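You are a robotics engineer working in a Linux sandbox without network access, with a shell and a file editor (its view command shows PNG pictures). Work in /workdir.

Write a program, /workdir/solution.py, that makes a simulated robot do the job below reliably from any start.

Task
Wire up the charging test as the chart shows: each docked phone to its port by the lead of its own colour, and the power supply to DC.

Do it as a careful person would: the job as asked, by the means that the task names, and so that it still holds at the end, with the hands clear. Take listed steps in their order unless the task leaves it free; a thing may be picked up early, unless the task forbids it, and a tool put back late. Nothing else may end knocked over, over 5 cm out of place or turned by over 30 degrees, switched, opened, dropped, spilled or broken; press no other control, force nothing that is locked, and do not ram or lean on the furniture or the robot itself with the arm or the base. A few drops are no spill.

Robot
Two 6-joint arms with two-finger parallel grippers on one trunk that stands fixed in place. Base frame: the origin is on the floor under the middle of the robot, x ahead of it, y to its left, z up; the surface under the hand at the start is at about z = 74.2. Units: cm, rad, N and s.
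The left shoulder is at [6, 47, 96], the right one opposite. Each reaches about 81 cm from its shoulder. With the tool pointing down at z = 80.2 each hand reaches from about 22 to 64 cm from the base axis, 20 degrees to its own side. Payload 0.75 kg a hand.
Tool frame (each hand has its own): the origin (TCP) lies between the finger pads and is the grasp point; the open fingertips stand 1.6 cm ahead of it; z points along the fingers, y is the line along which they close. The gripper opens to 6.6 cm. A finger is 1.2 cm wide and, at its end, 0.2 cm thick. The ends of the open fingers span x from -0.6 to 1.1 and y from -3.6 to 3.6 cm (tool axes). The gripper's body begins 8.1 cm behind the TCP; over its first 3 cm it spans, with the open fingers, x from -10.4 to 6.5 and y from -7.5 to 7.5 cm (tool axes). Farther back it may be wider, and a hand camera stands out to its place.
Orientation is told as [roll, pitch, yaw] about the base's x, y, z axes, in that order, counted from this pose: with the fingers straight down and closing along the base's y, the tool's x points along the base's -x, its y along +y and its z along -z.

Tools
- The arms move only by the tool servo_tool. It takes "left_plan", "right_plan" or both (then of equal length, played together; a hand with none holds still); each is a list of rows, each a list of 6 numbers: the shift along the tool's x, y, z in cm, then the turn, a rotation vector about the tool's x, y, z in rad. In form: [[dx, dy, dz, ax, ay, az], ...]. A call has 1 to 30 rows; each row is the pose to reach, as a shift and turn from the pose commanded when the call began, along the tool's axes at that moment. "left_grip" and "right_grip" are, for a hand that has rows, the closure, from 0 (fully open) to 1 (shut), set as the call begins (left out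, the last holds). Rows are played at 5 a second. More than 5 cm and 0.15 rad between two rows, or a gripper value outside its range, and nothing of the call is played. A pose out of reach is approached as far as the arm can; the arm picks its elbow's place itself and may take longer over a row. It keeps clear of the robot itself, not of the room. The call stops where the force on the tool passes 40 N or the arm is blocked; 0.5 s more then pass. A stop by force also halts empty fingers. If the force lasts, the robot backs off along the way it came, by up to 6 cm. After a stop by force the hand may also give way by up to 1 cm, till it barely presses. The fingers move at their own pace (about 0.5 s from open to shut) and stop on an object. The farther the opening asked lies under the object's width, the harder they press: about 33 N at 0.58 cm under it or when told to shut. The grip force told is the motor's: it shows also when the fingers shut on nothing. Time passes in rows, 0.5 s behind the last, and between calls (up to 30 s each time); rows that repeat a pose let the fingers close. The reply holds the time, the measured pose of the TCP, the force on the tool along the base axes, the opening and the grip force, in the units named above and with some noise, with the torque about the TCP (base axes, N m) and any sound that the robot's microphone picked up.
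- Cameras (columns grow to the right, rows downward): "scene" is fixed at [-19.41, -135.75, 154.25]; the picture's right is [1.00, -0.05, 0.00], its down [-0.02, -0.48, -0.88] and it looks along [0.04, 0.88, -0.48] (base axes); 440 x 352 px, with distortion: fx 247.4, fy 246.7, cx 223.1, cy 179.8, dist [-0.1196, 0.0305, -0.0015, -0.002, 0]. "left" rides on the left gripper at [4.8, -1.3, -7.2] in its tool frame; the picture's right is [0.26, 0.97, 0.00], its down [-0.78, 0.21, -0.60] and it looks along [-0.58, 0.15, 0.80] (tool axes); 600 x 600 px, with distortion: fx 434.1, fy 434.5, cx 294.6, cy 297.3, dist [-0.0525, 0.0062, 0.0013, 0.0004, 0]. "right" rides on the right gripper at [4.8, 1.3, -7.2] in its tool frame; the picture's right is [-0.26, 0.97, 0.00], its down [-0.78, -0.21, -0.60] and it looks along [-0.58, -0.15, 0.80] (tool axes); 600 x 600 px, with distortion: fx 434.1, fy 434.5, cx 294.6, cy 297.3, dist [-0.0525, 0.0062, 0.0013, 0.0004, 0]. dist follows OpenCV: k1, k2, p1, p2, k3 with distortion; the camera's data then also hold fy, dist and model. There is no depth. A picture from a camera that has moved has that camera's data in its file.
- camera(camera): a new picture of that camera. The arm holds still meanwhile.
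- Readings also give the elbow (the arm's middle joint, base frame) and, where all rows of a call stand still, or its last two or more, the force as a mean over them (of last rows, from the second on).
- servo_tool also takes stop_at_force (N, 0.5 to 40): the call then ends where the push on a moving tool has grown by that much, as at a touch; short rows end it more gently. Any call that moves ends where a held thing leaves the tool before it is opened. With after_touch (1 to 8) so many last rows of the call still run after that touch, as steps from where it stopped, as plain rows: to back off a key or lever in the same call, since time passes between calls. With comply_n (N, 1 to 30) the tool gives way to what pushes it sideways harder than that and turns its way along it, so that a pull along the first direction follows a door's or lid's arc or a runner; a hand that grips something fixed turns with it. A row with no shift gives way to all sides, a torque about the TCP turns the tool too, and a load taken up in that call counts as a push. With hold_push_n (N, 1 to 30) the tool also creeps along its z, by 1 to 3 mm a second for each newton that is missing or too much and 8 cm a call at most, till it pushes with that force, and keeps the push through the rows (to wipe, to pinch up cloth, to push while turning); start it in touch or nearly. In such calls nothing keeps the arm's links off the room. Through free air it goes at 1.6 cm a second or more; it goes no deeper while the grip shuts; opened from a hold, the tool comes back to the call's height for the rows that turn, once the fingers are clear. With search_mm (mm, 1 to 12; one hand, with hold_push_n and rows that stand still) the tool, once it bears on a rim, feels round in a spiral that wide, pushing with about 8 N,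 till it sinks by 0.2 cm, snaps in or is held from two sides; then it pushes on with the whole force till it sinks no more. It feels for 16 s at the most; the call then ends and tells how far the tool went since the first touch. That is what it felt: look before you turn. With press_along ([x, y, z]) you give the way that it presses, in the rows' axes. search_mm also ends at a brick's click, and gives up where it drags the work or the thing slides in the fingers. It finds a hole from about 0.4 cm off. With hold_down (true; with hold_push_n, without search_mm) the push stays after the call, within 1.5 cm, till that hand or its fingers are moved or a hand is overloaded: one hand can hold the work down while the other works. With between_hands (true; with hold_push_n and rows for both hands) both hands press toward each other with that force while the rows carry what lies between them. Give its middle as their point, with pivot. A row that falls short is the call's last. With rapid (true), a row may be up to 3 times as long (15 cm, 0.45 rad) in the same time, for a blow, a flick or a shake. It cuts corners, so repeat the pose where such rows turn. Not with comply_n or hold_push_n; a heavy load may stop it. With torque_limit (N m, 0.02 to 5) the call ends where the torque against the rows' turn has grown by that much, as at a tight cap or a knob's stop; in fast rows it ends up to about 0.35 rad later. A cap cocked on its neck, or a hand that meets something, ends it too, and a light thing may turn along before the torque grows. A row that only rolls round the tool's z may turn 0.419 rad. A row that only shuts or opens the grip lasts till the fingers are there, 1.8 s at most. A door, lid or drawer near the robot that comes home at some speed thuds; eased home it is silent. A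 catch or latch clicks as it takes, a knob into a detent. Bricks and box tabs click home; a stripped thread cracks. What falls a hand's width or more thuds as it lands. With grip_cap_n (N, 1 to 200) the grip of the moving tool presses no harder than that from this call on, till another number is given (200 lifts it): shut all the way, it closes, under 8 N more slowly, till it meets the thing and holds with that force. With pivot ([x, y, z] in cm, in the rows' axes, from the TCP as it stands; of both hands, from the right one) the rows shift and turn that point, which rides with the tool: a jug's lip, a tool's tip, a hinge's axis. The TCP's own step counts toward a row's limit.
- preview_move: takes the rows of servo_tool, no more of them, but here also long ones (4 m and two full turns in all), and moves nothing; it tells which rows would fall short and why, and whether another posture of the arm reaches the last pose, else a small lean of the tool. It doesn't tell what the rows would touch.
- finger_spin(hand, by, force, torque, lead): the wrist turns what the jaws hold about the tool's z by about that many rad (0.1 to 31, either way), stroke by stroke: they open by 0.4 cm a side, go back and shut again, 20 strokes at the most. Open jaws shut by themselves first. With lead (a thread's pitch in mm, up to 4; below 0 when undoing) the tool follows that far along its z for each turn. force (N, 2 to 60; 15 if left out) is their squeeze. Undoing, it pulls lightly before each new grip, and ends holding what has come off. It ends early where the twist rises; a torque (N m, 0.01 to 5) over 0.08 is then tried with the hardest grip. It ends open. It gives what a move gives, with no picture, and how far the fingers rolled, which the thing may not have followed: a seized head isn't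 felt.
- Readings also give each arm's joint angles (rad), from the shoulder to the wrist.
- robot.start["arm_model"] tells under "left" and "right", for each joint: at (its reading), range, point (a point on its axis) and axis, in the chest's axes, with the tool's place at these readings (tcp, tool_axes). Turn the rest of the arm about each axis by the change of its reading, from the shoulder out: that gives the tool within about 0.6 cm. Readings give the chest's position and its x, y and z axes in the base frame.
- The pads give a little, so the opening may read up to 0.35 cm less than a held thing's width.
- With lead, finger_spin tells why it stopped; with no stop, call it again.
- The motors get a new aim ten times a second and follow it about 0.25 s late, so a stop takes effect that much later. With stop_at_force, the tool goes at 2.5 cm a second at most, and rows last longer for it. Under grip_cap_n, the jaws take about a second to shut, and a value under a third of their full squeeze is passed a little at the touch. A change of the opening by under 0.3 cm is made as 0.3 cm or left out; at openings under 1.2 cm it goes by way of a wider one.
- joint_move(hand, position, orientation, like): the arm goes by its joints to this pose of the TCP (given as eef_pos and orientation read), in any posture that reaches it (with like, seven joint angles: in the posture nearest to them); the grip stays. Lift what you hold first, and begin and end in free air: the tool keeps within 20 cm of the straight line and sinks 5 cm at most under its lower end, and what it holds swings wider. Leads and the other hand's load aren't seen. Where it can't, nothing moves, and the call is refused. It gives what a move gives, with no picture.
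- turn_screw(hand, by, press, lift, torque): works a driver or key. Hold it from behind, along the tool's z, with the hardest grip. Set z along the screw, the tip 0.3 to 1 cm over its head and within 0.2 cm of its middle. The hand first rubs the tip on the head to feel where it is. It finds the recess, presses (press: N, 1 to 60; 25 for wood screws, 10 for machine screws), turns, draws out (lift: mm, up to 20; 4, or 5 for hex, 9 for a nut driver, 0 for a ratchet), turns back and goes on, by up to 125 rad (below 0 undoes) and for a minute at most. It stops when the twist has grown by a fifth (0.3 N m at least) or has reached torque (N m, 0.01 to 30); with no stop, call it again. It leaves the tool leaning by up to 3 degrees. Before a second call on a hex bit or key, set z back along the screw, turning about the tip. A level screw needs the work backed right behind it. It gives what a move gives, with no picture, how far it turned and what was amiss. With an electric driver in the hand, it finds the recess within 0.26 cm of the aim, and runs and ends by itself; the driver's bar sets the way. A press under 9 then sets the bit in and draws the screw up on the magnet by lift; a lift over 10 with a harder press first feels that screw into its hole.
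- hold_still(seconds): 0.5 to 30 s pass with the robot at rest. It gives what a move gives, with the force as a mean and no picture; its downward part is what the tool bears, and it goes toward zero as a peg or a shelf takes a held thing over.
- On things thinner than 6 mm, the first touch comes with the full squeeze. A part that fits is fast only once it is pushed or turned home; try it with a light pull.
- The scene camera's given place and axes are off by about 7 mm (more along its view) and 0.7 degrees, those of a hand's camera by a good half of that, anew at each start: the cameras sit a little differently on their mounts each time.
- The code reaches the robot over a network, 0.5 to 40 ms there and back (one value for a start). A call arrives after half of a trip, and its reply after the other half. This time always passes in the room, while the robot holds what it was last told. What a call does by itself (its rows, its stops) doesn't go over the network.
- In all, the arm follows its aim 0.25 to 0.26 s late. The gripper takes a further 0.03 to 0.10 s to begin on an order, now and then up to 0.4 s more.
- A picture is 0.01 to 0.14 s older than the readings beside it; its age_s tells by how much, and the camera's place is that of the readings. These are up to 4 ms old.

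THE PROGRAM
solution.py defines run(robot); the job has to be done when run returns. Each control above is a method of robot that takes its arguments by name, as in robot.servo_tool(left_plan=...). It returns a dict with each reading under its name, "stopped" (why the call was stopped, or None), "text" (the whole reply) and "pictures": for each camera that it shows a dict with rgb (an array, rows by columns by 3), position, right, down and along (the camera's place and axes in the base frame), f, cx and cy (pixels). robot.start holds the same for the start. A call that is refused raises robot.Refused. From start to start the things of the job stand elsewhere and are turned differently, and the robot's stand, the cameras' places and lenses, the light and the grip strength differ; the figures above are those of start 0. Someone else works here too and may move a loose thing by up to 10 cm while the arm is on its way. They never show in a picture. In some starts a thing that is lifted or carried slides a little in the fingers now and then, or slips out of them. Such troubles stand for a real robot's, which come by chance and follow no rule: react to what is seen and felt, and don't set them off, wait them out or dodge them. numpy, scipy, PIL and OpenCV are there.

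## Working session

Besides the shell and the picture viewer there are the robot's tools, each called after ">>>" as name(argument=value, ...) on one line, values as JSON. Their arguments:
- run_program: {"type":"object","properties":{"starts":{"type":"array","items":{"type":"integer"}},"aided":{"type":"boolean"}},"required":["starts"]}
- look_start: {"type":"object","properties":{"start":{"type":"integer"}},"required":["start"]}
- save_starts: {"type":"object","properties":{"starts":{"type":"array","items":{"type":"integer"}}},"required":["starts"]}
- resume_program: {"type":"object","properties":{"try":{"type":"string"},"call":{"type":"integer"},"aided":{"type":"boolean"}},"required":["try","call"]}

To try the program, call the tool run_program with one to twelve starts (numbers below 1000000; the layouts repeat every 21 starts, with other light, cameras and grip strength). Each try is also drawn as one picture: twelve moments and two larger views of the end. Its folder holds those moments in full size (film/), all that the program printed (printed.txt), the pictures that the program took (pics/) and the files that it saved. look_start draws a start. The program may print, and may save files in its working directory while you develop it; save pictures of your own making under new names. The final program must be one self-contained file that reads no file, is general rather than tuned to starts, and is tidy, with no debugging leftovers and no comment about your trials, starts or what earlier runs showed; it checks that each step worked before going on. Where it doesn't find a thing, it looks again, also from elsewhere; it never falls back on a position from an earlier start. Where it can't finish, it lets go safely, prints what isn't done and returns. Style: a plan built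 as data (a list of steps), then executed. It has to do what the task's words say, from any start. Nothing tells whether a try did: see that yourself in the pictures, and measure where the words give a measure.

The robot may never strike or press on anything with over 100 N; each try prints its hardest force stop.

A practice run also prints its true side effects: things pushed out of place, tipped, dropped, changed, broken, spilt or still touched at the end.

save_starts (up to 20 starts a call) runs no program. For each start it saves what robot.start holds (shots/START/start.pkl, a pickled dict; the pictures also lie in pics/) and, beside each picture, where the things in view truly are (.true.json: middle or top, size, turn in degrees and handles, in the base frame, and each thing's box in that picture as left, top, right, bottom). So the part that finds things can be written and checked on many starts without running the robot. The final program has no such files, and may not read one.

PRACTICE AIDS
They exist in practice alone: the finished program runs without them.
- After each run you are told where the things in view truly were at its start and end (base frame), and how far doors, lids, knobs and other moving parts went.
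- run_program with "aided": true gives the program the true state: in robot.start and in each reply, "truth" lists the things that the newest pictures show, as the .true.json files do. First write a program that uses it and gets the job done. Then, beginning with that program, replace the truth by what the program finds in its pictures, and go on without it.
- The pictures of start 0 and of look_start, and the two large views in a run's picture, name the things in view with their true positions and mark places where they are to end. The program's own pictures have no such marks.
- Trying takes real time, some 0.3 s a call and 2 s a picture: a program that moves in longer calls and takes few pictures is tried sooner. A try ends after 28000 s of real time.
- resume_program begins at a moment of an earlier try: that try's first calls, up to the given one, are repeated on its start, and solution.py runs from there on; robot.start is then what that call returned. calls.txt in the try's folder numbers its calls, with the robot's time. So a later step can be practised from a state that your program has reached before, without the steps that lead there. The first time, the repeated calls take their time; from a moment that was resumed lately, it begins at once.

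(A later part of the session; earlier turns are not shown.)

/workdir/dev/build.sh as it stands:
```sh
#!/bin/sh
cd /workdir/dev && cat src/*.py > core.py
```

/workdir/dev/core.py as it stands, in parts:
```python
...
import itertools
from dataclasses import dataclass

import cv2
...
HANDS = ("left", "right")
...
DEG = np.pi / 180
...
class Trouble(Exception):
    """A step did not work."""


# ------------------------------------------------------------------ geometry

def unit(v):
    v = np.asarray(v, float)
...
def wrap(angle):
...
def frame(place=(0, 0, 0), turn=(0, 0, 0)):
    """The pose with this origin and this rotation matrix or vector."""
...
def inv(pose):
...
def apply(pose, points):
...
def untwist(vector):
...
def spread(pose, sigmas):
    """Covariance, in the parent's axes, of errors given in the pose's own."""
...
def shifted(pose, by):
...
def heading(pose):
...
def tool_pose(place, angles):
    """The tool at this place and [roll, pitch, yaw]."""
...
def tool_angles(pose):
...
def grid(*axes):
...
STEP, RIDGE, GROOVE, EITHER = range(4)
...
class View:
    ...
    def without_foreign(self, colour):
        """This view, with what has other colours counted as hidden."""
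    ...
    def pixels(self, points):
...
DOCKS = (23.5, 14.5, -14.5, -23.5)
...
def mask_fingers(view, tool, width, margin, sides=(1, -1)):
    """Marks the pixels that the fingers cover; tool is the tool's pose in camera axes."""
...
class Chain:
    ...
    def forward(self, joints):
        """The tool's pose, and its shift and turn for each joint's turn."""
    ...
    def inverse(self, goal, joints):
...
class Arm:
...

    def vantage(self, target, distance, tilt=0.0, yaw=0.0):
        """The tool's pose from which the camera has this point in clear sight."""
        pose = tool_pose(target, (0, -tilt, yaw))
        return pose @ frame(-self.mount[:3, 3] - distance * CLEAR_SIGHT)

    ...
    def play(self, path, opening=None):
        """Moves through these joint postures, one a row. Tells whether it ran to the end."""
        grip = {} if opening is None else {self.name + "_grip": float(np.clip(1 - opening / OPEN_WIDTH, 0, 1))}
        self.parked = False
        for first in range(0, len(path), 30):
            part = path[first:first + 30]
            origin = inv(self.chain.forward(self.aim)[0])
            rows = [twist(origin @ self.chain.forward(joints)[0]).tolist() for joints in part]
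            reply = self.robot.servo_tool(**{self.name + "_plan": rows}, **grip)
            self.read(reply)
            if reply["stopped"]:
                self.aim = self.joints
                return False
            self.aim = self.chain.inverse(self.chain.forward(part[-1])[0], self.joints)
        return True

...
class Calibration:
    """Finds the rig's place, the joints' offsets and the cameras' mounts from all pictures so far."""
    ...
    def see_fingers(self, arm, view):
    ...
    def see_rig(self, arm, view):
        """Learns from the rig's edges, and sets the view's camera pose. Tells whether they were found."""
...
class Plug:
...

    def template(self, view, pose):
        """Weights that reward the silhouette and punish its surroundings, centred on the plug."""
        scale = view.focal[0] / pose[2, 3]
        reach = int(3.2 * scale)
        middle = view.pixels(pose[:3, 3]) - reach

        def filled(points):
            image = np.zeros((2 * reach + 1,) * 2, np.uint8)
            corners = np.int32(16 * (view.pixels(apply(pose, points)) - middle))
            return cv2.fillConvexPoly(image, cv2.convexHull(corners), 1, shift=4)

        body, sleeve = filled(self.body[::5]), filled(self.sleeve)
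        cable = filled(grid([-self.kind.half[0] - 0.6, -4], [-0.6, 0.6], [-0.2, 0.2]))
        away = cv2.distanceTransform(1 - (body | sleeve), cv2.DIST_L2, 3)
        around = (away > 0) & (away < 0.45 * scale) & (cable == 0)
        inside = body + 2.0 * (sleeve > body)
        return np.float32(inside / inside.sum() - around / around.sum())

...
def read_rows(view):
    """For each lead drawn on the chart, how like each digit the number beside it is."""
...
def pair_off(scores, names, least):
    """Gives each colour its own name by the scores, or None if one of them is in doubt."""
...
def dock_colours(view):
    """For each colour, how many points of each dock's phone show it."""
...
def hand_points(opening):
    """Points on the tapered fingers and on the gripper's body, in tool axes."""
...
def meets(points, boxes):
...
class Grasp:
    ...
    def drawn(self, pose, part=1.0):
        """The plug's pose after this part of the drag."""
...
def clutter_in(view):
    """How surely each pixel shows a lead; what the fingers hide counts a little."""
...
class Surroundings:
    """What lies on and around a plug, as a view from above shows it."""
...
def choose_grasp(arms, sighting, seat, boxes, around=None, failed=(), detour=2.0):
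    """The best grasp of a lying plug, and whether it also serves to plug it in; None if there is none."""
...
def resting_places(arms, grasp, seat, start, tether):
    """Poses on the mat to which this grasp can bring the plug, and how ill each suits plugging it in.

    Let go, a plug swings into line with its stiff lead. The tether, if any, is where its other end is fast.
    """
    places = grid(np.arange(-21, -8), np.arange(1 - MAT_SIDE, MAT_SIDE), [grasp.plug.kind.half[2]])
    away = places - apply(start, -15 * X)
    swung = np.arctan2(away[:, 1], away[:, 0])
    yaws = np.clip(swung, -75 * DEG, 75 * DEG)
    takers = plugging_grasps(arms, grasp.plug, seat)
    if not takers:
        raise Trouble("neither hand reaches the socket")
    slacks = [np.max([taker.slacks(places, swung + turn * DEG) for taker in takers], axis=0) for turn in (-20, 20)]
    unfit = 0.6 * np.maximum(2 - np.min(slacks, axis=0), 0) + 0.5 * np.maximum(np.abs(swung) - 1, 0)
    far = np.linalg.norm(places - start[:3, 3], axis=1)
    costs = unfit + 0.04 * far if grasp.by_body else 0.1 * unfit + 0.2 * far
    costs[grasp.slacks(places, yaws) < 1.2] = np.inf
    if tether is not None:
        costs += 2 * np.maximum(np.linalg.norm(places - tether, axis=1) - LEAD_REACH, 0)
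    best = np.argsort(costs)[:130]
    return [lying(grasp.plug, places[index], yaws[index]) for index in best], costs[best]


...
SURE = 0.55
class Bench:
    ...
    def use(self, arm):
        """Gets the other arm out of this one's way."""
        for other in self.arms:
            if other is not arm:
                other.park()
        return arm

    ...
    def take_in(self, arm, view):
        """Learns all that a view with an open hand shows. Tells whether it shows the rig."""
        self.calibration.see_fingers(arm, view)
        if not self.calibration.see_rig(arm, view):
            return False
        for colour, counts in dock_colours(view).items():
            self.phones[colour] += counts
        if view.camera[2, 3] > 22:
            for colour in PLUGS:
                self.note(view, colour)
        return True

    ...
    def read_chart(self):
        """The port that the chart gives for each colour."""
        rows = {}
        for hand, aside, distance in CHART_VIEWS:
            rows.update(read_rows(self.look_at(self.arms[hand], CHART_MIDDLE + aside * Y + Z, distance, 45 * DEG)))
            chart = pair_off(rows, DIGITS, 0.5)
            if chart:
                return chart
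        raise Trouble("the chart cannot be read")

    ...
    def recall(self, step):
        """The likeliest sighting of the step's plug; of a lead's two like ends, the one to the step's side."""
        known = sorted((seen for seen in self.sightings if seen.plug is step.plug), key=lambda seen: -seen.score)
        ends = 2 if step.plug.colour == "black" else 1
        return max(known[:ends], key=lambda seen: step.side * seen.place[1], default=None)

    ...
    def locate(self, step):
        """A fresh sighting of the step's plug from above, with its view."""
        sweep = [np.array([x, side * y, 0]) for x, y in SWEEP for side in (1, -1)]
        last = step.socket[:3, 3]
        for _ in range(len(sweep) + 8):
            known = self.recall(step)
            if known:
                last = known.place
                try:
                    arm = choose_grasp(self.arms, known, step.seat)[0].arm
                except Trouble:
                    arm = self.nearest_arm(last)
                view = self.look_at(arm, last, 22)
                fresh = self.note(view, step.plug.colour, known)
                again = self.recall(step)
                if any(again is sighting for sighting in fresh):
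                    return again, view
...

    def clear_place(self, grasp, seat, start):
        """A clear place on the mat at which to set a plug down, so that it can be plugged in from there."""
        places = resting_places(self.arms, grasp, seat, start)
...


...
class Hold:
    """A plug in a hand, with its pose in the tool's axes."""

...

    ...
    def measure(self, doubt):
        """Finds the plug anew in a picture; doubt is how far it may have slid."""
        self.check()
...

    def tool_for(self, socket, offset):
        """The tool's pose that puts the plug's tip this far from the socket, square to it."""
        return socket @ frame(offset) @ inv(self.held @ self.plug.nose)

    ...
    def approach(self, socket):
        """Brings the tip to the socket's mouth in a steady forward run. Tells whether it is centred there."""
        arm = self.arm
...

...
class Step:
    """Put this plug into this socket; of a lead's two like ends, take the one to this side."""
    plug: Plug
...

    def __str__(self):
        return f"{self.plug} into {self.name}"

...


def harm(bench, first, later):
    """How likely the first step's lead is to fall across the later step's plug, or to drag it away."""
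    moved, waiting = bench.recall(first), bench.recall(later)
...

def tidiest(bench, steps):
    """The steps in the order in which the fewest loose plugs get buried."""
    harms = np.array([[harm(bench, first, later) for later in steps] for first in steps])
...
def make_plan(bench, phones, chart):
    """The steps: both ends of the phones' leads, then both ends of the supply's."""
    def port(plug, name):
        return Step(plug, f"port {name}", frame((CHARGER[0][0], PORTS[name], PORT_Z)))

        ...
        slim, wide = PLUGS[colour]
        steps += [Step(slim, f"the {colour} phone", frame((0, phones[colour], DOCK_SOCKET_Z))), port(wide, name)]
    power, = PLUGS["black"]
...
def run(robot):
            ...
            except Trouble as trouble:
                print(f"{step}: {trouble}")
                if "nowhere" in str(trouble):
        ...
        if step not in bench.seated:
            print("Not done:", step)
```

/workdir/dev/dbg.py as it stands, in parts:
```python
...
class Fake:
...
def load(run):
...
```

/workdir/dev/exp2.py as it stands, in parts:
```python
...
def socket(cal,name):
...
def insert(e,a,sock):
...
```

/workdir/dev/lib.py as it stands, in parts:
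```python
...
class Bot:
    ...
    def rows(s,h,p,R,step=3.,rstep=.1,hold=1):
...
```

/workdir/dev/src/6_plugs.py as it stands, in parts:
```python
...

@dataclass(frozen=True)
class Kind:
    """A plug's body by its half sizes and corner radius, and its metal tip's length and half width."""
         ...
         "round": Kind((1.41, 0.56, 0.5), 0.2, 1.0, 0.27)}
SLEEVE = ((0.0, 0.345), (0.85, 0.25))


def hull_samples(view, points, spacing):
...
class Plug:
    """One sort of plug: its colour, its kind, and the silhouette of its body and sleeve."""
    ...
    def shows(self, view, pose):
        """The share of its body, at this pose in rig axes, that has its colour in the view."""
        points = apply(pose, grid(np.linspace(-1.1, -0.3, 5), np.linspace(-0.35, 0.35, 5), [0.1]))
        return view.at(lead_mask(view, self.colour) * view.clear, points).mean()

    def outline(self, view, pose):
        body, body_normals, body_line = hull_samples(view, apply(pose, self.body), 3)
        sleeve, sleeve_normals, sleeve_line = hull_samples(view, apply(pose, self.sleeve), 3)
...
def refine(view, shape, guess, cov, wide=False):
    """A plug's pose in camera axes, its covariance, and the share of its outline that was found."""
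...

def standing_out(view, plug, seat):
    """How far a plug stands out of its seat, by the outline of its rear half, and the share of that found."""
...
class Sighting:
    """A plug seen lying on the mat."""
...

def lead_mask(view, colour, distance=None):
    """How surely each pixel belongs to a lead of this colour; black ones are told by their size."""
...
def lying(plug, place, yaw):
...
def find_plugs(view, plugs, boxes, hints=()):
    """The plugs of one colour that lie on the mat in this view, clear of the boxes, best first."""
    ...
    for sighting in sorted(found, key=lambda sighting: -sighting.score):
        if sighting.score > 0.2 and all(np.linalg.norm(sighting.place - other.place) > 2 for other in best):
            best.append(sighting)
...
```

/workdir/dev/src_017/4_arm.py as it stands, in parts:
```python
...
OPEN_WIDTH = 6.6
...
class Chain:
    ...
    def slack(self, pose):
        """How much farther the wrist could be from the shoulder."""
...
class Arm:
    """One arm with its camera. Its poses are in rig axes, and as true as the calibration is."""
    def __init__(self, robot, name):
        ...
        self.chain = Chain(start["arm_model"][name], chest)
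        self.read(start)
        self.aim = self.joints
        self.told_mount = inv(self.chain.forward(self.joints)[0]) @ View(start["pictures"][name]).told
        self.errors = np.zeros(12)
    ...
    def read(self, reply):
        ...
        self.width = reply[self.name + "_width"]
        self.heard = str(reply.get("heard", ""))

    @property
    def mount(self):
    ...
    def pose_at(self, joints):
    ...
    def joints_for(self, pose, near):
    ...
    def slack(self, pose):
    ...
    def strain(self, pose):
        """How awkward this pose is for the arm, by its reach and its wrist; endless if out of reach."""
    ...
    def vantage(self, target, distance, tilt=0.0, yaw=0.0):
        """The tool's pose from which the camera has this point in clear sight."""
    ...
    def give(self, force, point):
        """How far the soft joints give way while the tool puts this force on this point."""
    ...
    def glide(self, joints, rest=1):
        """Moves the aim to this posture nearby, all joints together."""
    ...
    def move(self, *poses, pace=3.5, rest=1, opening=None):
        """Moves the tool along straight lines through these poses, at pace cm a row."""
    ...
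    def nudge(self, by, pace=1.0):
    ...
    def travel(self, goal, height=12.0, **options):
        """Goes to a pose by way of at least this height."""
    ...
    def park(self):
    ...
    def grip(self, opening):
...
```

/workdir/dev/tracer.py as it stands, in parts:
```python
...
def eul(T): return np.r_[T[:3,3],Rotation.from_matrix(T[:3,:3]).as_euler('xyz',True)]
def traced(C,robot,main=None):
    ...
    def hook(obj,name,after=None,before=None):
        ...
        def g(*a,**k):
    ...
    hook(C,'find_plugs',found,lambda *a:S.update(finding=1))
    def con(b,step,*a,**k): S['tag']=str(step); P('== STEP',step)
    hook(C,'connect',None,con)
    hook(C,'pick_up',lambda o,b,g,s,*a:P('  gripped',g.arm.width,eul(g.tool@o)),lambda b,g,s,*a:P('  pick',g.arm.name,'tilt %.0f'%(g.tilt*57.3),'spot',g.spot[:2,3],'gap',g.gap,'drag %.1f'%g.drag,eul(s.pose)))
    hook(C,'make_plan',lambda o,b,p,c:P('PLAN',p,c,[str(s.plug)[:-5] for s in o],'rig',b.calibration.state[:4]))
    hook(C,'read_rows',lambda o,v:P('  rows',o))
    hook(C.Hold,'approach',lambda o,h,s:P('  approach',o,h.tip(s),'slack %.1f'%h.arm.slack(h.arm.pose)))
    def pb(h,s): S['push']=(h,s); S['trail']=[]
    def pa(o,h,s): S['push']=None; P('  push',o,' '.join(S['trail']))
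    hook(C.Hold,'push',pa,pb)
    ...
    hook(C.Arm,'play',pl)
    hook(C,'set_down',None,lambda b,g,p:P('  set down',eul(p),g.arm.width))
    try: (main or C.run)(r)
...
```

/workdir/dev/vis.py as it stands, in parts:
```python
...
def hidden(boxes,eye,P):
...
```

```bash
cd /workdir/dev; python3 - <<'E'
p='src/6_plugs.py'; s=open(p).read()
a=s.index('def standing_out'); b=s.index('@dataclass\nclass Sighting')
s=s[:a]+s[b:]
s=s.replace('''def lead_mask(''','''def find_in_seat(view, plug, seat):
    """A plug at or somewhat before its seat, found by the outline of its rear half."""
    view, home = view.without_foreign(plug.colour), inv(view.camera) @ seat
    front = view.pixels(apply(home, grid([-0.3, 3], [-1.5, 1.5], [-0.5, 0.5])))
    cv2.fillConvexPoly(view.clear, cv2.convexHull(np.int32(front)), 0)
    cov = spread(home, [0.12, 0.08, 0.04, 0.03, 0.04, 0.04])
    fits = [refine(view, plug, home @ frame(-gap * X), cov) for gap in np.arange(0, plug.kind.tip + 0.1, 0.2)]
    pose, _, support = max(fits, key=lambda found: found[2])
    if support < SURE:
        loose = spread(home @ plug.nose, [0.3, 0.1, 0.1, 0.1, 0.15, 0.15])
        pose, _, support = refine(view, plug, home @ frame(-0.5 * X), loose, wide=True)
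    return Sighting(plug, view.camera @ pose, support)


def lead_mask(''')
s=s.replace("SLEEVE = ((0.0, 0.345), (0.85, 0.25))\n","SLEEVE = ((0.0, 0.345), (0.85, 0.25))\nSURE, FAINT = 0.55, 0.3\n")
s=s.replace("if sighting.score > 0.2 and all","if sighting.score > FAINT and all")
s=s.replace('''    def outline(self, view, pose):
        body, body_normals''','''    def outline(self, view, pose):
        body, body_normals''')
s=s.replace("grid(np.linspace(-1.1, -0.3, 5), np.linspace(-0.35, 0.35, 5), [0.1])","grid(np.linspace(-1, 1, 9), np.linspace(-0.35, 0.35, 5), [0.1])")
s=s.replace("return view.at(lead_mask(view, self.colour) * view.clear, points).mean()","return view.at(lead_mask(view, self.colour), points).mean()")
open(p,'w').write(s)
p='src/4_arm.py'; s=open(p).read()
s=s.replace('''        self.read(start)
''','''        self.snapped = False
        self.read(start)
''').replace('''        self.heard = str(reply.get("heard", ""))
''','''        self.snapped |= "snap" in str(reply.get("heard", ""))
''')
open(p,'w').write(s)
E
cat > src/9_job.py <<'E'
# ------------------------------------------------------------ knowing the bench

PLUGS = {colour: [Plug(colour, "slim"), Plug(colour, "wide")] for colour in HUES}
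PLUGS["black"] = [Plug("black", "round")]
SURVEY = [((-22, 28, 23), 0, -15), ((-21, 8, 24), 0, 0), ((-16, 6, 11), 25, 20), ((-14, 26, 11), 25, -35)]
SWEEP = grid([-20, -8], [-40, -24, -8, 8, 24, 40], [0])
CHART_VIEWS = [(0, -8, 48), (1, 2, 52), (0, -15, 52), (1, -6, 48), (0, 0, 52), (1, 9, 56)]


class Bench:
    """Looks at the bench, and remembers which plugs are home and where the others were last seen."""

    def __init__(self, robot):
        self.robot = robot
        self.arms = [Arm(robot, name) for name in HANDS]
        self.calibration = Calibration(self.arms)
        self.sightings, self.home, self.ajar = [], [], {}
        self.phones = {colour: np.zeros(len(DOCKS)) for colour in HUES}
        self.rows = {}

    @property
    def boxes(self):
        """What the fingers must keep off: the rig, and the plugs in it with the stiff ends of their leads."""
        plugs = [[apply(step.socket, [(-5, -1, -0.6), (0, 1, 0.6)])] for step in self.home + list(self.ajar)]
        return np.vstack([RIG_BOXES] + plugs)

    def use(self, arm):
        """Gets the other arm out of this one's way."""
        for other in self.arms:
            if other is not arm:
                other.park()
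        return arm

    def nearest_arm(self, point):
        return max(self.arms, key=lambda arm: arm.slack(tool_pose(point, (0, 0, 0))))

    def look(self, arm):
        view = arm.view()
        self.calibration.see_rig(arm, view)
        return view

    def look_at(self, arm, point, distance, tilt=0.0):
        self.use(arm).travel(arm.vantage(point, distance, tilt), opening=OPEN_WIDTH)
        return self.look(arm)

    def take_in(self, arm, view):
        """Learns all that a view with an open hand shows. Tells whether it shows the rig."""
        self.calibration.see_fingers(arm, view)
        if not self.calibration.see_rig(arm, view):
            return False
        for colour, counts in dock_colours(view).items():
            self.phones[colour] += counts
        self.note_rows(view)
        if view.camera[2, 3] > 22:
            for colour in PLUGS:
                self.note(view, colour)
        return True

    def survey(self):
        """Calibrates each arm on the rig, noting all else on the way. Returns each phone's dock."""
        found = {arm: int(self.take_in(arm, arm.view(self.robot.start["pictures"][arm.name]))) for arm in self.arms}
        for aside in (0, 8, -8):
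            for arm in [arm for arm in self.arms if aside == 0 or found[arm] < 3]:
                for place, tilt, yaw in SURVEY:
                    place = np.add(place, aside * Y) * [1, arm.side, 1]
                    place[2] = place[2] if found[arm] > 1 else max(place[2], 22)
                    self.use(arm).travel(tool_pose(place, (0, -tilt * DEG, arm.side * yaw * DEG)))
                    found[arm] += self.take_in(arm, arm.view())
        phones = pair_off(self.phones, DOCKS, 6)
        if min(found.values()) < 3 or phones is None:
            raise Trouble("the cameras do not make out the charger and the docked phones")
        return phones

    def note_rows(self, view):
        for colour, likenesses in read_rows(view).items():
            if likenesses.max() > self.rows.get(colour, np.zeros(1)).max():
                self.rows[colour] = likenesses

    def read_chart(self):
        """The port that the chart gives for each colour."""
        views = list(CHART_VIEWS)
        while not pair_off(self.rows, DIGITS, 0.6):
            if not views:
                raise Trouble("the chart cannot be read")
            hand, aside, distance = views.pop(0)
            self.note_rows(self.look_at(self.arms[hand], CHART_MIDDLE + aside * Y + Z, distance, 45 * DEG))
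        return pair_off(self.rows, DIGITS, 0.6)

    def loose(self, plug):
        """How many plugs of this sort are not in a socket."""
        return (2 if plug.colour == "black" else 1) - sum(step.plug is plug for step in self.home)

    def note(self, view, colour, expected=None):
        """Remembers and returns the loose plugs of a colour in the view; an expected one may be half hidden."""
        plugs = [plug for plug in PLUGS[colour] if self.loose(plug)]
        fresh = []
        for new in find_plugs(view, plugs, self.boxes, [expected.place] if expected else []):
            on_mat = abs(new.place[1]) < MAT_SIDE and new.place[0] < -0.8
            if expected and new.score < 0.7 and np.linalg.norm(new.place - expected.place) < 2.5:
                turned = abs(wrap(heading(new.pose) - heading(expected.pose))) > 2
                fresh.append(Sighting(expected.plug, expected.pose if turned else new.pose, max(new.score, SURE)))
            elif on_mat or new.score > 0.7:
                fresh.append(new)
        self.forget(expected)
        for new in fresh:
            same = [old for old in self.sightings if np.linalg.norm(new.place - old.place) < 2
                    and old.plug.colour == colour]
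            if new.score >= SURE or all(old.score < SURE for old in same):
                self.forget(*same)
                self.sightings.append(new)
        return fresh

    def forget(self, *sightings):
        self.sightings = [kept for kept in self.sightings if all(kept is not other for other in sightings)]

    def recall(self, step, least=SURE):
        """The likeliest sighting of the step's plug; of a lead's two like ends, the one to the step's side."""
        known = [seen for seen in self.sightings if seen.plug is step.plug and seen.score >= least]
        known.sort(key=lambda seen: -seen.score)
        return max(known[:self.loose(step.plug)], key=lambda seen: step.side * seen.place[1], default=None)

    def sweep(self, colour, near):
        """Looks over the mat for plugs of a colour, one view at a time, outward from this point."""
        for point in sorted(SWEEP, key=lambda point: np.linalg.norm(point - near)):
            yield self.note(self.look_at(self.nearest_arm(point), point, 28), colour)

    def locate(self, step):
        """A fresh sighting of the step's plug from above, with its view; None if it is nowhere to be seen."""
        known = self.recall(step)
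        sweep = self.sweep(step.plug.colour, known.place if known else step.socket[:3, 3])
        for _ in range(len(SWEEP) + 8):
            known = self.recall(step)
            if known is None and next(sweep, None) is not None:
                continue
            known = known or self.recall(step, FAINT)
            if known is None:
                break
            choice = choose_grasp(self.arms, known, step.seat, self.boxes)
            view = self.look_at(choice[0].arm if choice else self.nearest_arm(known.place), known.place, 22)
            fresh = self.note(view, step.plug.colour, known)
            known = self.recall(step)
            if any(known is sighting for sighting in fresh):
                return known, view
        return None

    def clear_place(self, grasp, step, start):
        """A clear place on the mat at which to set a plug down, so that it can be plugged in from there."""
        tethers = [other.socket[:3, 3] for other in self.home if other.plug.colour == step.plug.colour]
        places, costs = resting_places(self.arms, grasp, step.seat, start, tethers[0] if tethers else None)
        view = self.look_at(grasp.arm, np.median([pose[:3, 3] for pose in places], axis=0) + 2 * X, 27)
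        room = grid(np.arange(-3.5, 3.1, 0.25), np.arange(-2.6, 2.7, 0.2), [-0.2])
        weights = np.exp(-0.5 * ((room[:, 0] / 2) ** 2 + (room[:, 1] / 1.8) ** 2))
        points = np.array([apply(pose, room) for pose in places])
        blocked = np.maximum(view.at(clutter_in(view), points), 0.2 * (1 - view.at(view.clear, points)))
        for index in np.argsort(costs + 40 * blocked @ weights / weights.sum()):
            if grasp.strain(places[index], self.boxes) < np.inf:
                return places[index]
        raise Trouble("there is no place to set it down")

    def inspect(self, step, arm=None):
        """Looks whether the step's plug is home, stands out of its socket, or is not there."""
        self.ajar.pop(step, None)
        self.home = [other for other in self.home if other is not step]
        point = step.seat[:3, 3] - X
        for aside in (0, 4, -4):
            view = self.look_at(arm or self.nearest_arm(point), point + aside * Y, 18 + abs(aside))
            seen = find_in_seat(view, step.plug, step.seat)
            if seen.score > SURE and np.linalg.norm(seen.place - step.seat[:3, 3]) < 0.25:
                self.ajar.pop(step, None)
                self.home.append(step)
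                return
            if seen.score > SURE:
                self.ajar[step] = seen


# --------------------------------------------------------------- handling plugs

PUSHES = (4, 8, 12, 15, 17, 19, 21, 23, 25, 27)
LONGEST_LEAD = 8.0


class Hold:
    """A plug in a hand, with its pose in the tool's axes."""

    def __init__(self, bench, grasp, pose):
        self.bench, self.arm, self.plug = bench, grasp.arm, grasp.plug
        along = unit(pose[:3, 0] * [1, 0, 1])
        across = Y * np.sign(pose[1, 1])
        self.held = frame(pose[:3, 3] * [1, 0, 1], np.c_[along, across, np.cross(along, across)])
        self.cov = spread(inv(self.arm.mount) @ self.held, [0.1, 0.04, 0.08, 0.03, 0.05, 0.02])

    def check(self):
        if not self.plug.fills(self.arm.width):
            raise Trouble("it is no longer squarely in the fingers")

    def measure(self, doubt):
        """Finds the plug anew in a picture; doubt is how far it may have slid."""
        self.check()
        arm, view = self.arm, self.bench.look(self.arm)
        sides = (int(np.sign(arm.mount[1, 3])),) if self.plug.colour in HUES else (1, -1)
        mask_fingers(view, inv(arm.mount), arm.width, 2, sides)
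        guess = inv(arm.mount) @ self.held
        slide = np.array([1, 0.2, 1, 0.2, 1, 0.2])
        pose, cov, support = refine(view, self.plug, guess, self.cov + spread(guess, slide * doubt))
        if support < 0.6:
            wider = refine(view, self.plug, guess, self.cov + spread(guess, [0.3, 0.04, 0.2, 0.04, 0.2, 0.04]), True)
            pose, cov, support = max((pose, cov, support), wider, key=lambda found: found[2])
        if support < 0.45:
            raise Trouble("it does not lie in the fingers as it should")
        self.held, self.cov = arm.mount @ pose, cov

    def tool_for(self, socket, offset):
        """The tool's pose that puts the plug's tip this far from the socket, square to it."""
        return socket @ frame(offset) @ inv(self.held @ self.plug.nose)

    def tip(self, socket):
        return (inv(socket) @ self.arm.pose @ self.held @ self.plug.nose)[:3, 3]

    def check_way(self, socket):
        seated = self.tool_for(socket, self.plug.kind.tip * X)
        if self.arm.slack(seated) < 0.3 or meets(apply(seated, hand_points(self.arm.width)) - 0.3 * X, RIG_BOXES):
            raise Trouble("it has slid too far in the fingers")

    def approach(self, socket):
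        """Brings the tip to the socket's mouth in a steady forward run. Tells whether it is centred there."""
        arm = self.arm
        arm.move(self.tool_for(socket, (-5, 0, 0.8)), self.tool_for(socket, (-3, 0, 0)), pace=1.2, rest=0)
        arm.nudge(np.r_[1.3, -self.tip(socket)[1:]])
        self.measure(0.06)
        self.check_way(socket)
        for _ in range(16):
            tip = self.tip(socket)
            if tip[0] > -0.05:
                break
            arm.nudge(np.r_[0.22, np.clip(-0.5 * tip[1:], -0.12, 0.12)])
        self.check()
        return tip[0] > -0.3 and np.abs(tip[1:]).max() < 0.15

    def push(self, socket):
        """Pushes straight in, harder and harder, until the plug snaps home or strays; then eases off."""
        arm, start = self.arm, self.arm.pose
        lag, first = arm.aim - arm.joints, self.tip(socket)[0]
        depth, level = first, 0
        while level < len(PUSHES) and not arm.snapped:
            follow = arm.joints_for(shifted(start, max(depth - first, 0) * X), arm.joints) + lag
            point = apply(socket, self.tip(socket))
            for aside in np.arange(0, 0.6, 0.04):
                aim = follow + arm.give(PUSHES[level] * (X - arm.side * aside * Y), point)
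                if np.linalg.norm((arm.pose_at(aim) - arm.pose)[:3, 3]) < LONGEST_LEAD:
                    break
            ran = arm.glide(aim, rest=1 if level < 3 else 4)
            tip = self.tip(socket)
            if not ran or np.abs(tip[1:]).max() > 0.3 or tip[0] > self.plug.kind.tip + 0.5:
                break
            if level < 3 or tip[0] < depth + 0.06:
                level += 1
            depth = max(depth, tip[0])
        arm.glide(arm.joints + (0 if arm.snapped else lag), rest=2)

    def plug_in(self, socket):
        """Returns once the socket has taken the plug."""
        arm = self.arm
        self.measure(0.03)
        self.check_way(socket)
        arm.travel(self.tool_for(socket, (-5.5, 0, 3)), 8, pace=2.5)
        arm.snapped = False
        for _ in range(4):
            self.measure(0.04)
            if self.approach(socket):
                self.push(socket)
            if not arm.snapped:
                arm.move(shifted(arm.aimed, -3 * X), pace=1)
            if arm.snapped or self.tip(socket)[0] > -0.2:
                return
            arm.move(self.tool_for(socket, (-5.5, 0, 1.5)), pace=1)
        raise Trouble("it does not go in")


def let_go(arm):
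    arm.grip(arm.width + 0.8)
    back = -arm.pose[:3, 2] * [1, 1, 0]
    arm.move(shifted(arm.aimed, 3 * Z), shifted(arm.pose, 8 * Z + 4 * back), pace=1.5)


def lower(arm, goal):
    """Carries what the hand holds to this pose on the mat, and lets go of it."""
    arm.travel(shifted(goal, 2 * Z), 6, pace=2.5)
    arm.move(shifted(arm.aimed, goal[:3, 3] - arm.pose[:3, 3]), pace=0.7)
    let_go(arm)


def set_down(bench, grasp, place):
    lower(grasp.arm, place @ grasp.tool)
    bench.sightings.append(Sighting(grasp.plug, place, 1.0))


def abandon(bench, grasp):
    """Lays down whatever the hand still holds, near where it is and clear of the sockets."""
    arm = grasp.arm
    below = arm.pose @ inv(grasp.tool)
    place = lying(grasp.plug, (np.clip(below[0, 3], -22, -10), below[1, 3]), heading(below))
    if arm.width > 0.03:
        set_down(bench, grasp, place)
    else:
        bench.sightings.append(Sighting(grasp.plug, place, 1.0))
        let_go(arm)


def tip_over(bench, grasp, pose, way):
    """Lays a plug that is held standing on its edge onto its face, to this side if the arm can."""
    arm, upright = grasp.arm, replace(grasp, tilt=12 * DEG)
    goals = [shifted(pose @ frame(turn=side * 45 * DEG * X) @ upright.tool, Z) for side in (way, -way)]
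    for goal in goals:
        if arm.strain(goal) < np.inf and not meets(apply(goal, hand_points(1.8)), bench.boxes):
            lower(arm, goal)
            bench.sightings.append(Sighting(grasp.plug, pose, 1.0))
            return
    raise Trouble("it stands on its edge")


def sight(bench, arm, seen, cov):
    """Finds a plug anew from just above it. Returns the sighting and its covariance in camera axes."""
    view, plug = bench.look(arm), seen.plug
    masked, guess = view.without_foreign(plug.colour), inv(view.camera) @ seen.pose
    cov = cov(guess)
    fits = [refine(masked, plug, guess, cov + spread(guess, [0, 0, 0.05, 0.04, 0.04, 0.06]), True)]
    if fits[0][2] < 0.65:
        fits.append(refine(masked, plug, guess, cov + spread(guess, [0, 0, 0.2, 0.3, 0.2, 0.1]), True))
    pose, cov, support = max(fits, key=lambda found: found[2])
    if support > 0.45:
        return Sighting(plug, view.camera @ pose, support), cov
    if plug.shows(view, seen.pose) < 0.2:
        raise Trouble("it is not where it was seen")
    return seen, cov


def take(bench, grasp, sighting):
    """Closes in on a plug by sight and shuts the fingers on it. Returns its pose in the tool's axes."""
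    arm, plug = bench.use(grasp.arm), grasp.plug
    arm.travel(shifted(sighting.level @ grasp.tool, 4 * Z), 10, opening=grasp.opening)
    seen, cov = sighting, np.zeros((6, 6))
    for doubt in (0.4, 0.08):
        view = bench.look(arm)
        if grasp.by_body:
            seen, cov = find_again(view, seen, cov, doubt)
        goal = shifted(seen.level @ grasp.tool, 1.1 * Z)
        if doubt > 0.1:
            arm.move(goal, pace=2)
    arm.glide(arm.aim + arm.joints_for(goal, arm.joints) - arm.joints)
    arm.move(shifted(arm.aimed, -1.2 * Z), pace=0.5)
    arm.grip(0)
    if not (0.5 < arm.width < 2 * plug.kind.half[1] + 0.15 if grasp.by_body else arm.width < 0.7):
        raise Trouble("the fingers did not close squarely on it")
    return inv(arm.pose) @ seen.pose


def lift(grasp, pose):
    """Draws the plug out from under what is over it, and lifts it."""
    arm = grasp.arm
    if grasp.drag:
        start, way = arm.pose, (grasp.drawn(pose) - pose)[:3, 3]
        arm.move(shifted(arm.aimed, way + 0.3 * Z), pace=1)
        if (arm.pose - start)[:3, 3] @ unit(way) < grasp.drag - 2.4:
            raise Trouble("it is held fast")
    arm.move(shifted(arm.aimed, (4.9 + 0.6 * max(-grasp.spot[0, 3], 0)) * Z), pace=1.3)


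# -------------------------------------------------------------------- the job

MOST_GOES, MOST_FAILURES, ROUNDS = 10, 4, 3


@dataclass(eq=False)
class Step:
    """Put this plug into this socket; of a lead's two like ends, take the one to this side."""
    stage: int
    plug: Plug
    name: str
    socket: np.ndarray
    side: int = 1

    def __str__(self):
        return f"{self.plug} into {self.name}"

    @property
    def seat(self):
        return self.socket @ frame(-self.plug.kind.half[0] * X)


def harm(bench, first, later):
    """How likely the first step's lead is to fall across the later step's plug, or to drag it away."""
    moved, waiting = bench.recall(first), bench.recall(later)
    if first is later or moved is None or waiting is None:
        return 0.0
    parts = np.linspace(0, 1, 30)
    start, end = first.socket[:2, 3] - (3, 0), apply(moved.level, -11 * X)[:2]
    misses = np.linalg.norm(start + parts[:, None] * (end - start) - waiting.place[:2], axis=1)
    cover = np.max(np.exp(-0.5 * (misses / (2.5 + 1.5 * parts)) ** 2) * np.interp(parts, [0, 0.4], [3, 1]))
    reach = np.linalg.norm(waiting.place - first.socket[:3, 3]) if first.plug.colour == later.plug.colour else 0
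    return cover + 0.04 * max(reach - 25, 0)


def tidiest(bench, steps):
    """The steps in the order in which the fewest loose plugs get buried."""
    harms = np.array([[harm(bench, first, later) for later in steps] for first in steps])
    orders = np.array(list(itertools.permutations(range(len(steps)))))
    first, later = np.triu_indices(len(steps), 1)
    hands = np.array([bench.nearest_arm(step.socket[:3, 3]).side for step in steps])
    costs = harms[orders[:, first], orders[:, later]].sum(1) + 0.005 * np.abs(np.diff(hands[orders])).sum(1)
    return [steps[index] for index in orders[np.argmin(costs)]]


def make_plan(bench, phones, chart):
    """The steps: both ends of the phones' leads, then both ends of the supply's."""
    def port(stage, plug, name):
        return Step(stage, plug, f"port {name}", frame((CHARGER[0][0], PORTS[name], PORT_Z)))

    steps = []
    for colour, name in chart.items():
        slim, wide = PLUGS[colour]
        steps += [Step(1, slim, f"the {colour} phone", frame((0, phones[colour], DOCK_SOCKET_Z))), port(1, wide, name)]
    power, = PLUGS["black"]
    outlet = Step(2, power, "the supply", frame((SUPPLY[0][0], OUTLET, OUTLET_Z)), side=-1)
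    return tidiest(bench, steps) + [port(2, power, "DC"), outlet]


def handle(bench, step, sighting, grasp, direct, failures):
    """Takes a plug and plugs it in, or else lays it where and as that can be done."""
    arm, pose = grasp.arm, sighting.level
    place = None if direct else bench.clear_place(grasp, step, grasp.drawn(pose))
    try:
        held = take(bench, grasp, sighting)
    except Trouble:
        let_go(arm)
        raise
    bench.forget(sighting)
    try:
        lift(grasp, pose)
    except Trouble:
        bench.sightings.append(sighting)
        arm.glide(arm.joints)
        let_go(arm)
        raise
    try:
        if grasp.by_body and not step.plug.fills(arm.width):
            spot = lying(step.plug, grasp.drawn(pose)[:2, 3], heading(pose)) if direct else place
            tip_over(bench, grasp, spot, (-1) ** failures)
        elif direct:
            Hold(bench, grasp, held).plug_in(step.socket)
            arm.glide(arm.joints, rest=0)
            let_go(arm)
            bench.inspect(step, arm)
        else:
            set_down(bench, grasp, place)
    except Trouble:
        abandon(bench, grasp)
        raise


def connect(bench, step):
    """Works at a step until its plug is seen to be home, or too many goes have failed."""
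    failed = []
    for go in range(MOST_GOES):
        if step in bench.home or len(failed) == MOST_FAILURES:
            return
        if step in bench.ajar:
            sighting = bench.ajar.pop(step)
            choice = choose_grasp(bench.arms, sighting, step.seat, bench.boxes, drag=3)
        else:
            found = bench.locate(step)
            if found is None:
                return print(f"{step}: it is nowhere to be seen")
            sighting, view = found
            choice = choose_grasp(bench.arms, sighting, step.seat, bench.boxes, Surroundings(view, sighting), failed, 2 + 0.5 * go)
        if choice is None:
            return print(f"{step}: it lies out of reach")
        try:
            handle(bench, step, sighting, *choice, go)
        except Trouble as trouble:
            print(f"{step}: {trouble}")
            failed.append(choice[0])


def execute(bench, plan):
    """Goes through the plan stage by stage, looks over the work after each, and makes good what is amiss."""
    for stage in sorted({step.stage for step in plan}):
        due = [step for step in plan if step.stage <= stage]
        for _ in range(ROUNDS):
            for step in due:
                connect(bench, step)
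            bench.look_over(due)
            if all(step in bench.home for step in due):
                break


def run(robot):
    bench, plan = Bench(robot), []
    try:
        phones = bench.survey()
        plan = make_plan(bench, phones, bench.read_chart())
        execute(bench, plan)
    except (Trouble, robot.Refused) as trouble:
        print("Giving up:", trouble)
    for arm in bench.arms:
        arm.park()
    for step in plan:
        if step not in bench.home:
            print("Not done:", step)
E
```

```text
(no output)
```

```bash
cd /workdir/dev; python3 - <<'E'
p='src/9_job.py'; s=open(p).read()
# inspection
a=s.index('    def inspect(self'); b=s.index('# --------------------------------------------------------------- handling plugs')
s=s[:a]+'''    def inspect(self, step, arm=None):
        """Looks whether the step's plug is home, stands out of its socket, or is not there. Returns the view."""
        self.ajar.pop(step, None)
        self.home = [other for other in self.home if other is not step]
        point = step.seat[:3, 3] - X
        for aside in (0, 4, -4):
            view = self.look_at(arm if arm and not aside else self.nearest_arm(point), point + aside * Y, 18)
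            seen = find_in_seat(view, step.plug, step.seat)
            if step.done_by(seen):
                self.ajar.pop(step, None)
                self.home.append(step)
                break
            if seen.score > SURE:
                self.ajar[step] = seen
        return view

    def look_over(self, steps):
        """Inspects all these steps from left to right, with one view for neighbours where it serves."""
        view = None
        for step in sorted(steps, key=lambda step: -step.socket[1, 3]):
            if view is None or step not in self.home or not step.done_by(find_in_seat(view, step.plug, step.seat)):
                view = self.inspect(step)


'''+s[b:]
s=s.replace('''    def look_at(self, arm, point, distance, tilt=0.0):
        self.use(arm).travel(arm.vantage(point, distance, tilt), opening=OPEN_WIDTH)
''','''    def look_at(self, arm, point, distance, tilt=0):
        """A view of a point from above, or as much more from the front as the arm's reach needs."""
        poses = [arm.vantage(point, distance, (tilt + more) * DEG) for more in (0, 8, 16, 24)]
        self.use(arm).travel(next((pose for pose in poses if arm.slack(pose) > 0), poses[-1]), opening=OPEN_WIDTH)
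''').replace("distance, 45 * DEG))","distance, 45))")
a=s.index('def let_go('); b=s.index('# -------------------------------------------------------------------- the job')
s=s[:a]+'''def let_go(arm):
    arm.grip(arm.width + 0.8)
    back = -arm.pose[:3, 2] * [1, 1, 0]
    arm.move(shifted(arm.aimed, 3 * Z), shifted(arm.pose, 8 * Z + 4 * back), pace=1.5)


def lower(arm, goal):
    """Carries what the hand holds to where the tool has this pose, just over the mat."""
    arm.travel(shifted(goal, 2 * Z), 6, pace=2.5)
    arm.move(shifted(arm.aimed, goal[:3, 3] - arm.pose[:3, 3]), pace=0.7)


def place_under(grasp):
    """A pose on the mat that is near the held plug and clear of the sockets."""
    pose = grasp.arm.pose @ inv(grasp.tool)
    return lying(grasp.plug, (np.clip(pose[0, 3], -22, -10), pose[1, 3]), heading(pose))


def abandon(bench, grasp):
    """Lays down whatever the hand still holds, near where it is."""
    arm, place = grasp.arm, place_under(grasp)
    bench.sightings.append(Sighting(grasp.plug, place, 1.0))
    try:
        if arm.width > 0.03:
            if arm.pose[0, 3] > -6:
                arm.nudge(-3 * X)
            lower(arm, place @ grasp.tool)
    finally:
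        let_go(arm)


def tipped(bench, grasp, place, way):
    """The tool's pose that lays a plug, held standing on its edge, over toward its face; this way if it can."""
    upright = replace(grasp, tilt=12 * DEG).tool
    for side in (way, -way):
        goal = shifted(place @ frame(turn=side * 45 * DEG * X) @ upright, Z)
        if grasp.arm.strain(goal) < np.inf and not meets(apply(goal, hand_points(1.8)), bench.boxes):
            return goal
    raise Trouble("it stands on its edge")


def take(bench, grasp, sighting):
    """Closes in on a plug by sight and shuts the fingers on it. Returns its pose in the tool's axes."""
    arm, seen, cov = grasp.arm, sighting, np.zeros((6, 6))
    arm.travel(shifted(seen.level @ grasp.tool, 4 * Z), 10, opening=grasp.opening)
    for doubt in (0.4, 0.08):
        if grasp.by_body:
            seen, cov = find_again(bench.look(arm), seen, cov, doubt)
        goal = shifted(seen.level @ grasp.tool, 1.1 * Z)
        if doubt > 0.1:
            arm.move(goal, pace=2)
    arm.glide(arm.aim + arm.joints_for(goal, arm.joints) - arm.joints)
    arm.move(shifted(arm.aimed, -1.2 * Z), pace=0.5)
    arm.grip(0)
    least, most = (0.55, 2 * grasp.half + 0.15) if grasp.by_body else (0.02, 0.7)
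    if not least < arm.width < most:
        raise Trouble("the fingers did not close squarely on it")
    return inv(arm.pose) @ seen.pose


def pick_up(bench, grasp, sighting):
    """Takes a plug, draws it out from under what is over it, and lifts it. Returns its pose in the tool's axes."""
    arm = bench.use(grasp.arm)
    try:
        held = take(bench, grasp, sighting)
        if grasp.drag:
            start, way = arm.pose, (grasp.drawn(sighting.level) - sighting.level)[:3, 3]
            arm.move(shifted(arm.aimed, way + 0.3 * Z), pace=1)
            if (arm.pose - start)[:3, 3] @ unit(way) < grasp.drag - 2.4:
                arm.glide(arm.joints)
                raise Trouble("it is held fast")
        arm.move(shifted(arm.aimed, (4.9 + 0.6 * max(-grasp.spot[0, 3], 0)) * Z), pace=1.3)
    except Trouble:
        if sighting.score <= SURE:
            bench.forget(sighting)
        let_go(arm)
        raise
    bench.forget(sighting)
    return held


'''+s[b:]
s=s.replace('''        return self.socket @ frame(-self.plug.kind.half[0] * X)
''','''        return self.socket @ frame(-self.plug.kind.half[0] * X)

    def done_by(self, sighting):
        return sighting.score > SURE and np.linalg.norm(sighting.place - self.seat[:3, 3]) < 0.25
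''')
a=s.index('def handle('); b=s.index('def execute(')
s=s[:a]+'''def choose(bench, step, failed, go):
    """Where the step's plug is, how to take it, and whether it can then be plugged in at once."""
    if step in bench.ajar:
        sighting, around = bench.ajar.pop(step), None
    else:
        sighting, view = bench.locate(step)
        around = Surroundings(view, sighting)
    choice = choose_grasp(bench.arms, sighting, step.seat, bench.boxes, around, failed, 2 + 0.5 * go)
    if choice is None:
        raise Hopeless("no hand can get at it")
    grasp, direct = choice
    return sighting, grasp if around else replace(grasp, drag=3), direct


def handle(bench, step, sighting, grasp, direct, go):
    """Takes a plug and plugs it in, or else lays it where and as that can be done."""
    arm = grasp.arm
    place = None if direct else bench.clear_place(grasp, step, grasp.drawn(sighting.level))
    held = pick_up(bench, grasp, sighting)
    try:
        if grasp.by_body and not step.plug.fills(arm.width):
            place = place_under(grasp) if direct else place
            lower(arm, tipped(bench, grasp, place, (-1) ** go))
        elif direct:
            Hold(bench, grasp, held).plug_in(step.socket)
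        else:
            lower(arm, place @ grasp.tool)
    except Trouble:
        abandon(bench, grasp)
        raise
    let_go(arm)
    if place is None:
        bench.inspect(step, arm)
    else:
        bench.sightings.append(Sighting(step.plug, place, 1.0))


def connect(bench, step):
    """Works at a step until its plug is seen to be home, or too many goes have failed."""
    failed = []
    for go in range(MOST_GOES):
        if step in bench.home or len(failed) == MOST_FAILURES:
            return
        grasp = None
        try:
            sighting, grasp, direct = choose(bench, step, failed, go)
            handle(bench, step, sighting, grasp, direct, go)
        except Trouble as trouble:
            print(f"{step}: {trouble}")
            if isinstance(trouble, Hopeless):
                return
            failed += [grasp] if grasp else []


'''+s[b:]
s=s.replace('''        """A fresh sighting of the step's plug from above, with its view; None if it is nowhere to be seen."""''','''        """A fresh sighting of the step's plug from above, with its view."""''')
s=s.replace('''                return known, view
        return None
''','''                return known, view
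        raise Hopeless("it is nowhere to be seen")
''')
s=s.replace('''            if arm.snapped or self.tip(socket)[0] > -0.2:
                return
''','''            if arm.snapped:
                return
            if self.tip(socket)[0] > -0.2:
                arm.glide(arm.joints)
                return
''')
s=s.replace("    except (Trouble, robot.Refused) as trouble:","    except Trouble as trouble:")
open(p,'w').write(s)

p='src/1_geometry.py'; s=open(p).read()
s=s.replace("import dataclass\n","import dataclass, replace\n").replace('''    """A step did not work."""
''','''    """A step did not work."""


class Hopeless(Trouble):
    """A step cannot be done as things lie now."""
''')
open(p,'w').write(s)

p='src/4_arm.py'; s=open(p).read()
s=s.replace('''            reply = self.robot.servo_tool(**{self.name + "_plan": rows}, **grip)
''','''            try:
                reply = self.robot.servo_tool(**{self.name + "_plan": rows}, **grip)
            except self.robot.Refused as refusal:
                raise Trouble(f"a move was refused: {refusal}") from refusal
''')
s=s.replace('''    def vantage(self, target, distance, tilt=0.0, yaw=0.0):''','''    def vantage(self, target, distance, tilt):''').replace("pose = tool_pose(target, (0, -tilt, yaw))","pose = tool_pose(target, (0, -tilt, 0))")
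open(p,'w').write(s)

p='src/6_plugs.py'; s=open(p).read()
s=s.replace('''    def template(self, view, pose):''','''    def fills(self, opening):
        """Whether fingers that read this opening hold it by its narrow sides."""
        return abs(opening + 0.08 - 2 * self.kind.half[1]) < 0.2

    def template(self, view, pose):''')
s=s.replace('''def find_in_seat(''','''def find_again(view, seen, cov, doubt):
    """A plug in a close view, and its covariance in camera axes; doubt is how far off the sighting may be."""
    masked, guess = view.without_foreign(seen.plug.colour), inv(view.camera) @ seen.pose
    cov = cov + spread(guess, [doubt, doubt, 0.05, 0.04, 0.04, 0.06])
    fits = [refine(masked, seen.plug, guess, cov, wide=True)]
    if fits[0][2] < 0.65:
        fits.append(refine(masked, seen.plug, guess, cov + spread(guess, [0, 0, 0.15, 0.4, 0.2, 0.1]), wide=True))
    pose, found_cov, support = max(fits, key=lambda found: found[2])
    if support > 0.45:
        return Sighting(seen.plug, view.camera @ pose, support), found_cov
    if seen.plug.shows(view, seen.pose) < 0.2:
        raise Trouble("it is not where it was seen")
    return seen, cov


def find_in_seat(''')
open(p,'w').write(s)

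p='tracer.py'; s=open(p).read()
s=s.replace("hook(C,'set_down',None,lambda b,g,p:P('  set down',eul(p),g.arm.width))","""hook(C,'lower',None,lambda a,g:P('  lower',g[:3,3],C.tool_angles(g)*57.3,a.width))
    hook(C,'abandon',None,lambda b,g:P('  ABANDON',g.arm.width))
    def seat(o,v,plug,seat):
        S['finding']=0; REC[-1]['fits'].append((plug.colour,plug.name,None,C.inv(v.camera)@o.pose,o.score)); d=o.place-seat[:3,3]
        P('   seat' if o.score>.6 and np.linalg.norm(d)<.18 else '  SEAT?',plug,d,round(o.score,2))
    hook(C,'find_in_seat',seat,lambda *a:S.update(finding=1))""")
s=s.replace("    hook(C,'read_rows',lambda o,v:P('  rows',o))\n","")
s=s.replace("P('  push',o,","P('  push',h.arm.snapped,")
s=s.replace("def con(b,step,*a,**k): S['tag']=str(step); P('== STEP',step)","def con(b,step,*a,**k):\n        S['tag']=str(step)\n        if step not in b.home: P('== STEP',step)")
open(p,'w').write(s)
E
sh build.sh; python3 -m pyflakes core.py 2>/dev/null | head; cat > resume.py <<'E'
"""Builds a Bench for a resumed try from an earlier try's log."""
from dbg import *
import core as C
def bench_at(run,call,robot):
    log,st,pic=load(run); b=C.Bench(Fake(st)); aim={a.name:a.chain.forward(a.joints)[0] for a in b.arms}
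    for a in b.arms: b.take_in(a,a.view(st['pictures'][a.name]))
    n=0
    for i,(name,k,o) in enumerate(log[:call+1]):
        if name=='servo_tool':
            for a in b.arms:
                if a.name+'_plan' in k:
                    a.read(o); aim[a.name]=a.chain.forward(a.joints)[0] if o['stopped'] else aim[a.name]@untwist(np.array(k[a.name+'_plan'][-1]))
        elif name=='camera':
            a=b.arms[HANDS.index(k['camera'])]; n+=1
            if n<=8: b.take_in(a,a.view(pic(i,a.name)))
            elif n%3==0 or i>call-12: b.calibration.see_rig(a,a.view(pic(i,a.name)))
    b.robot=robot
    for a in b.arms: a.robot=robot; a.aim=a.chain.inverse(aim[a.name],a.joints); a.snapped=False
    return b
E
cat > t12.py <<'E'
from resume import *
t=time.time(); b=bench_at('017_start2',279,None); print(time.time()-t)
plan=make_plan(b,pair_off(b.phones,DOCKS,6),b.read_chart()); print([str(s) for s in plan]); print([(str(s.plug),s.place,round(s.score,2)) for s in b.sightings])
for s in plan:
    k=b.recall(s); t=time.time(); g,d=choose_grasp(b.arms,k,s.seat,b.boxes); print(s,g.arm.name,round(g.tilt/DEG),d,round(time.time()-t,2))
    if not d:
        P,c=resting_places(b.arms,g,s.seat,k.level,None); print(k.place,[(p[:2,3],round(heading(p)/DEG)) for p in P[:3]],c[[0,1,2,-1]])
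E
python3 t12.py
```

```text
9.615005731582642
['blue slim plug into the blue phone', 'yellow wide plug into port 1', 'red slim plug into the red phone', 'red wide plug into port 2', 'blue wide plug into port 3', 'yellow slim plug into the yellow phone', 'green slim plug into the green phone', 'green wide plug into port 4', 'black round plug into port DC', 'black round plug into the supply']
[('green slim plug', array([-19.14,  31.99,   0.41]), np.float32(0.96)), ('red slim plug', array([-6.02,  2.32,  0.39]), np.float32(0.7)), ('yellow wide plug', array([-9.26, 10.41,  0.47]), np.float32(0.92)), ('yellow slim plug', array([-11.96,  19.1 ,   0.4 ]), np.float32(0.91)), ('green wide plug', array([-14.25,  24.49,   0.44]), np.float32(0.94)), ('black round plug', array([ -8.37, -23.76,   0.51]), np.float32(0.88)), ('black round plug', array([-10.18, -32.63,   0.52]), np.float32(0.82)), ('red wide plug', array([-9.78, -5.88,  0.44]), np.float32(0.96)), ('blue slim plug', array([-10.38,  -1.97,   0.39]), np.float32(0.99)), ('blue wide plug', array([-11.68, -10.88,   0.44]), np.float32(0.97))]
blue slim plug into the blue phone left 30 False 0.04
[-10.38  -1.97   0.39] [(array([-17.,   2.]), 15), (array([-18.,   1.]), 9), (array([-16.,   4.]), 24)] [0.31 0.33 0.33 0.75]
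yellow wide plug into port 1 left 30 True 0.02
red slim plug into the red phone left 30 True 0.02
red wide plug into port 2 left 30 True 0.02
blue wide plug into port 3 left 30 True 0.02
yellow slim plug into the yellow phone left 30 False 0.02
[-11.96  19.1    0.4 ] [(array([-19., -12.]), -75), (array([-21., -11.]), -75), (array([-18., -13.]), -73)] [1.44 1.44 1.45 3.74]
green slim plug into the green phone left 30 True 0.02
green wide plug into port 4 left 30 True 0.02
black round plug into port DC right 30 False 0.02
[ -8.37 -23.76   0.51] [(array([-17.,   7.]), 75), (array([-19.,   6.]), 75), (array([-18.,   6.]), 75)] [1.46 1.47 1.48 5.34]
black round plug into the supply right 30 True 0.02
```

```bash
cd /workdir/dev; python3 - <<'E'
p='src/8_ways.py'; s=open(p).read()
s=s.replace('''    far = np.linalg.norm(places - start[:3, 3], axis=1)
''','''    unfit += 0.15 * np.maximum(13 - np.linalg.norm(away, axis=1), 0)
    far = np.linalg.norm(places - start[:3, 3], axis=1)
''')
open(p,'w').write(s)
E
sh build.sh; cp ../solution.py stub.py; cat > ../solution.py <<'E'
import sys; sys.path.insert(0,'/workdir/dev')
import core as C, tracer, resume
def run(robot):
    b=resume.bench_at('017_start2',279,robot)
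    def main(r):
        b.robot=r
        for a in b.arms: a.robot=r
        plan=C.make_plan(b,C.pair_off(b.phones,C.DOCKS,6),b.read_chart())
        b.home=plan[:5]; b.forget(b.recall(plan[5])); b.sightings.append(C.Sighting(plan[5].plug,C.lying(plan[5].plug,(-15.5,-11),-.95),1.0))
        C.connect(b,plan[5])
        for s in plan[8:]: C.connect(b,s)
    tracer.traced(C,robot,main)
E
```

```text
(no output)
```

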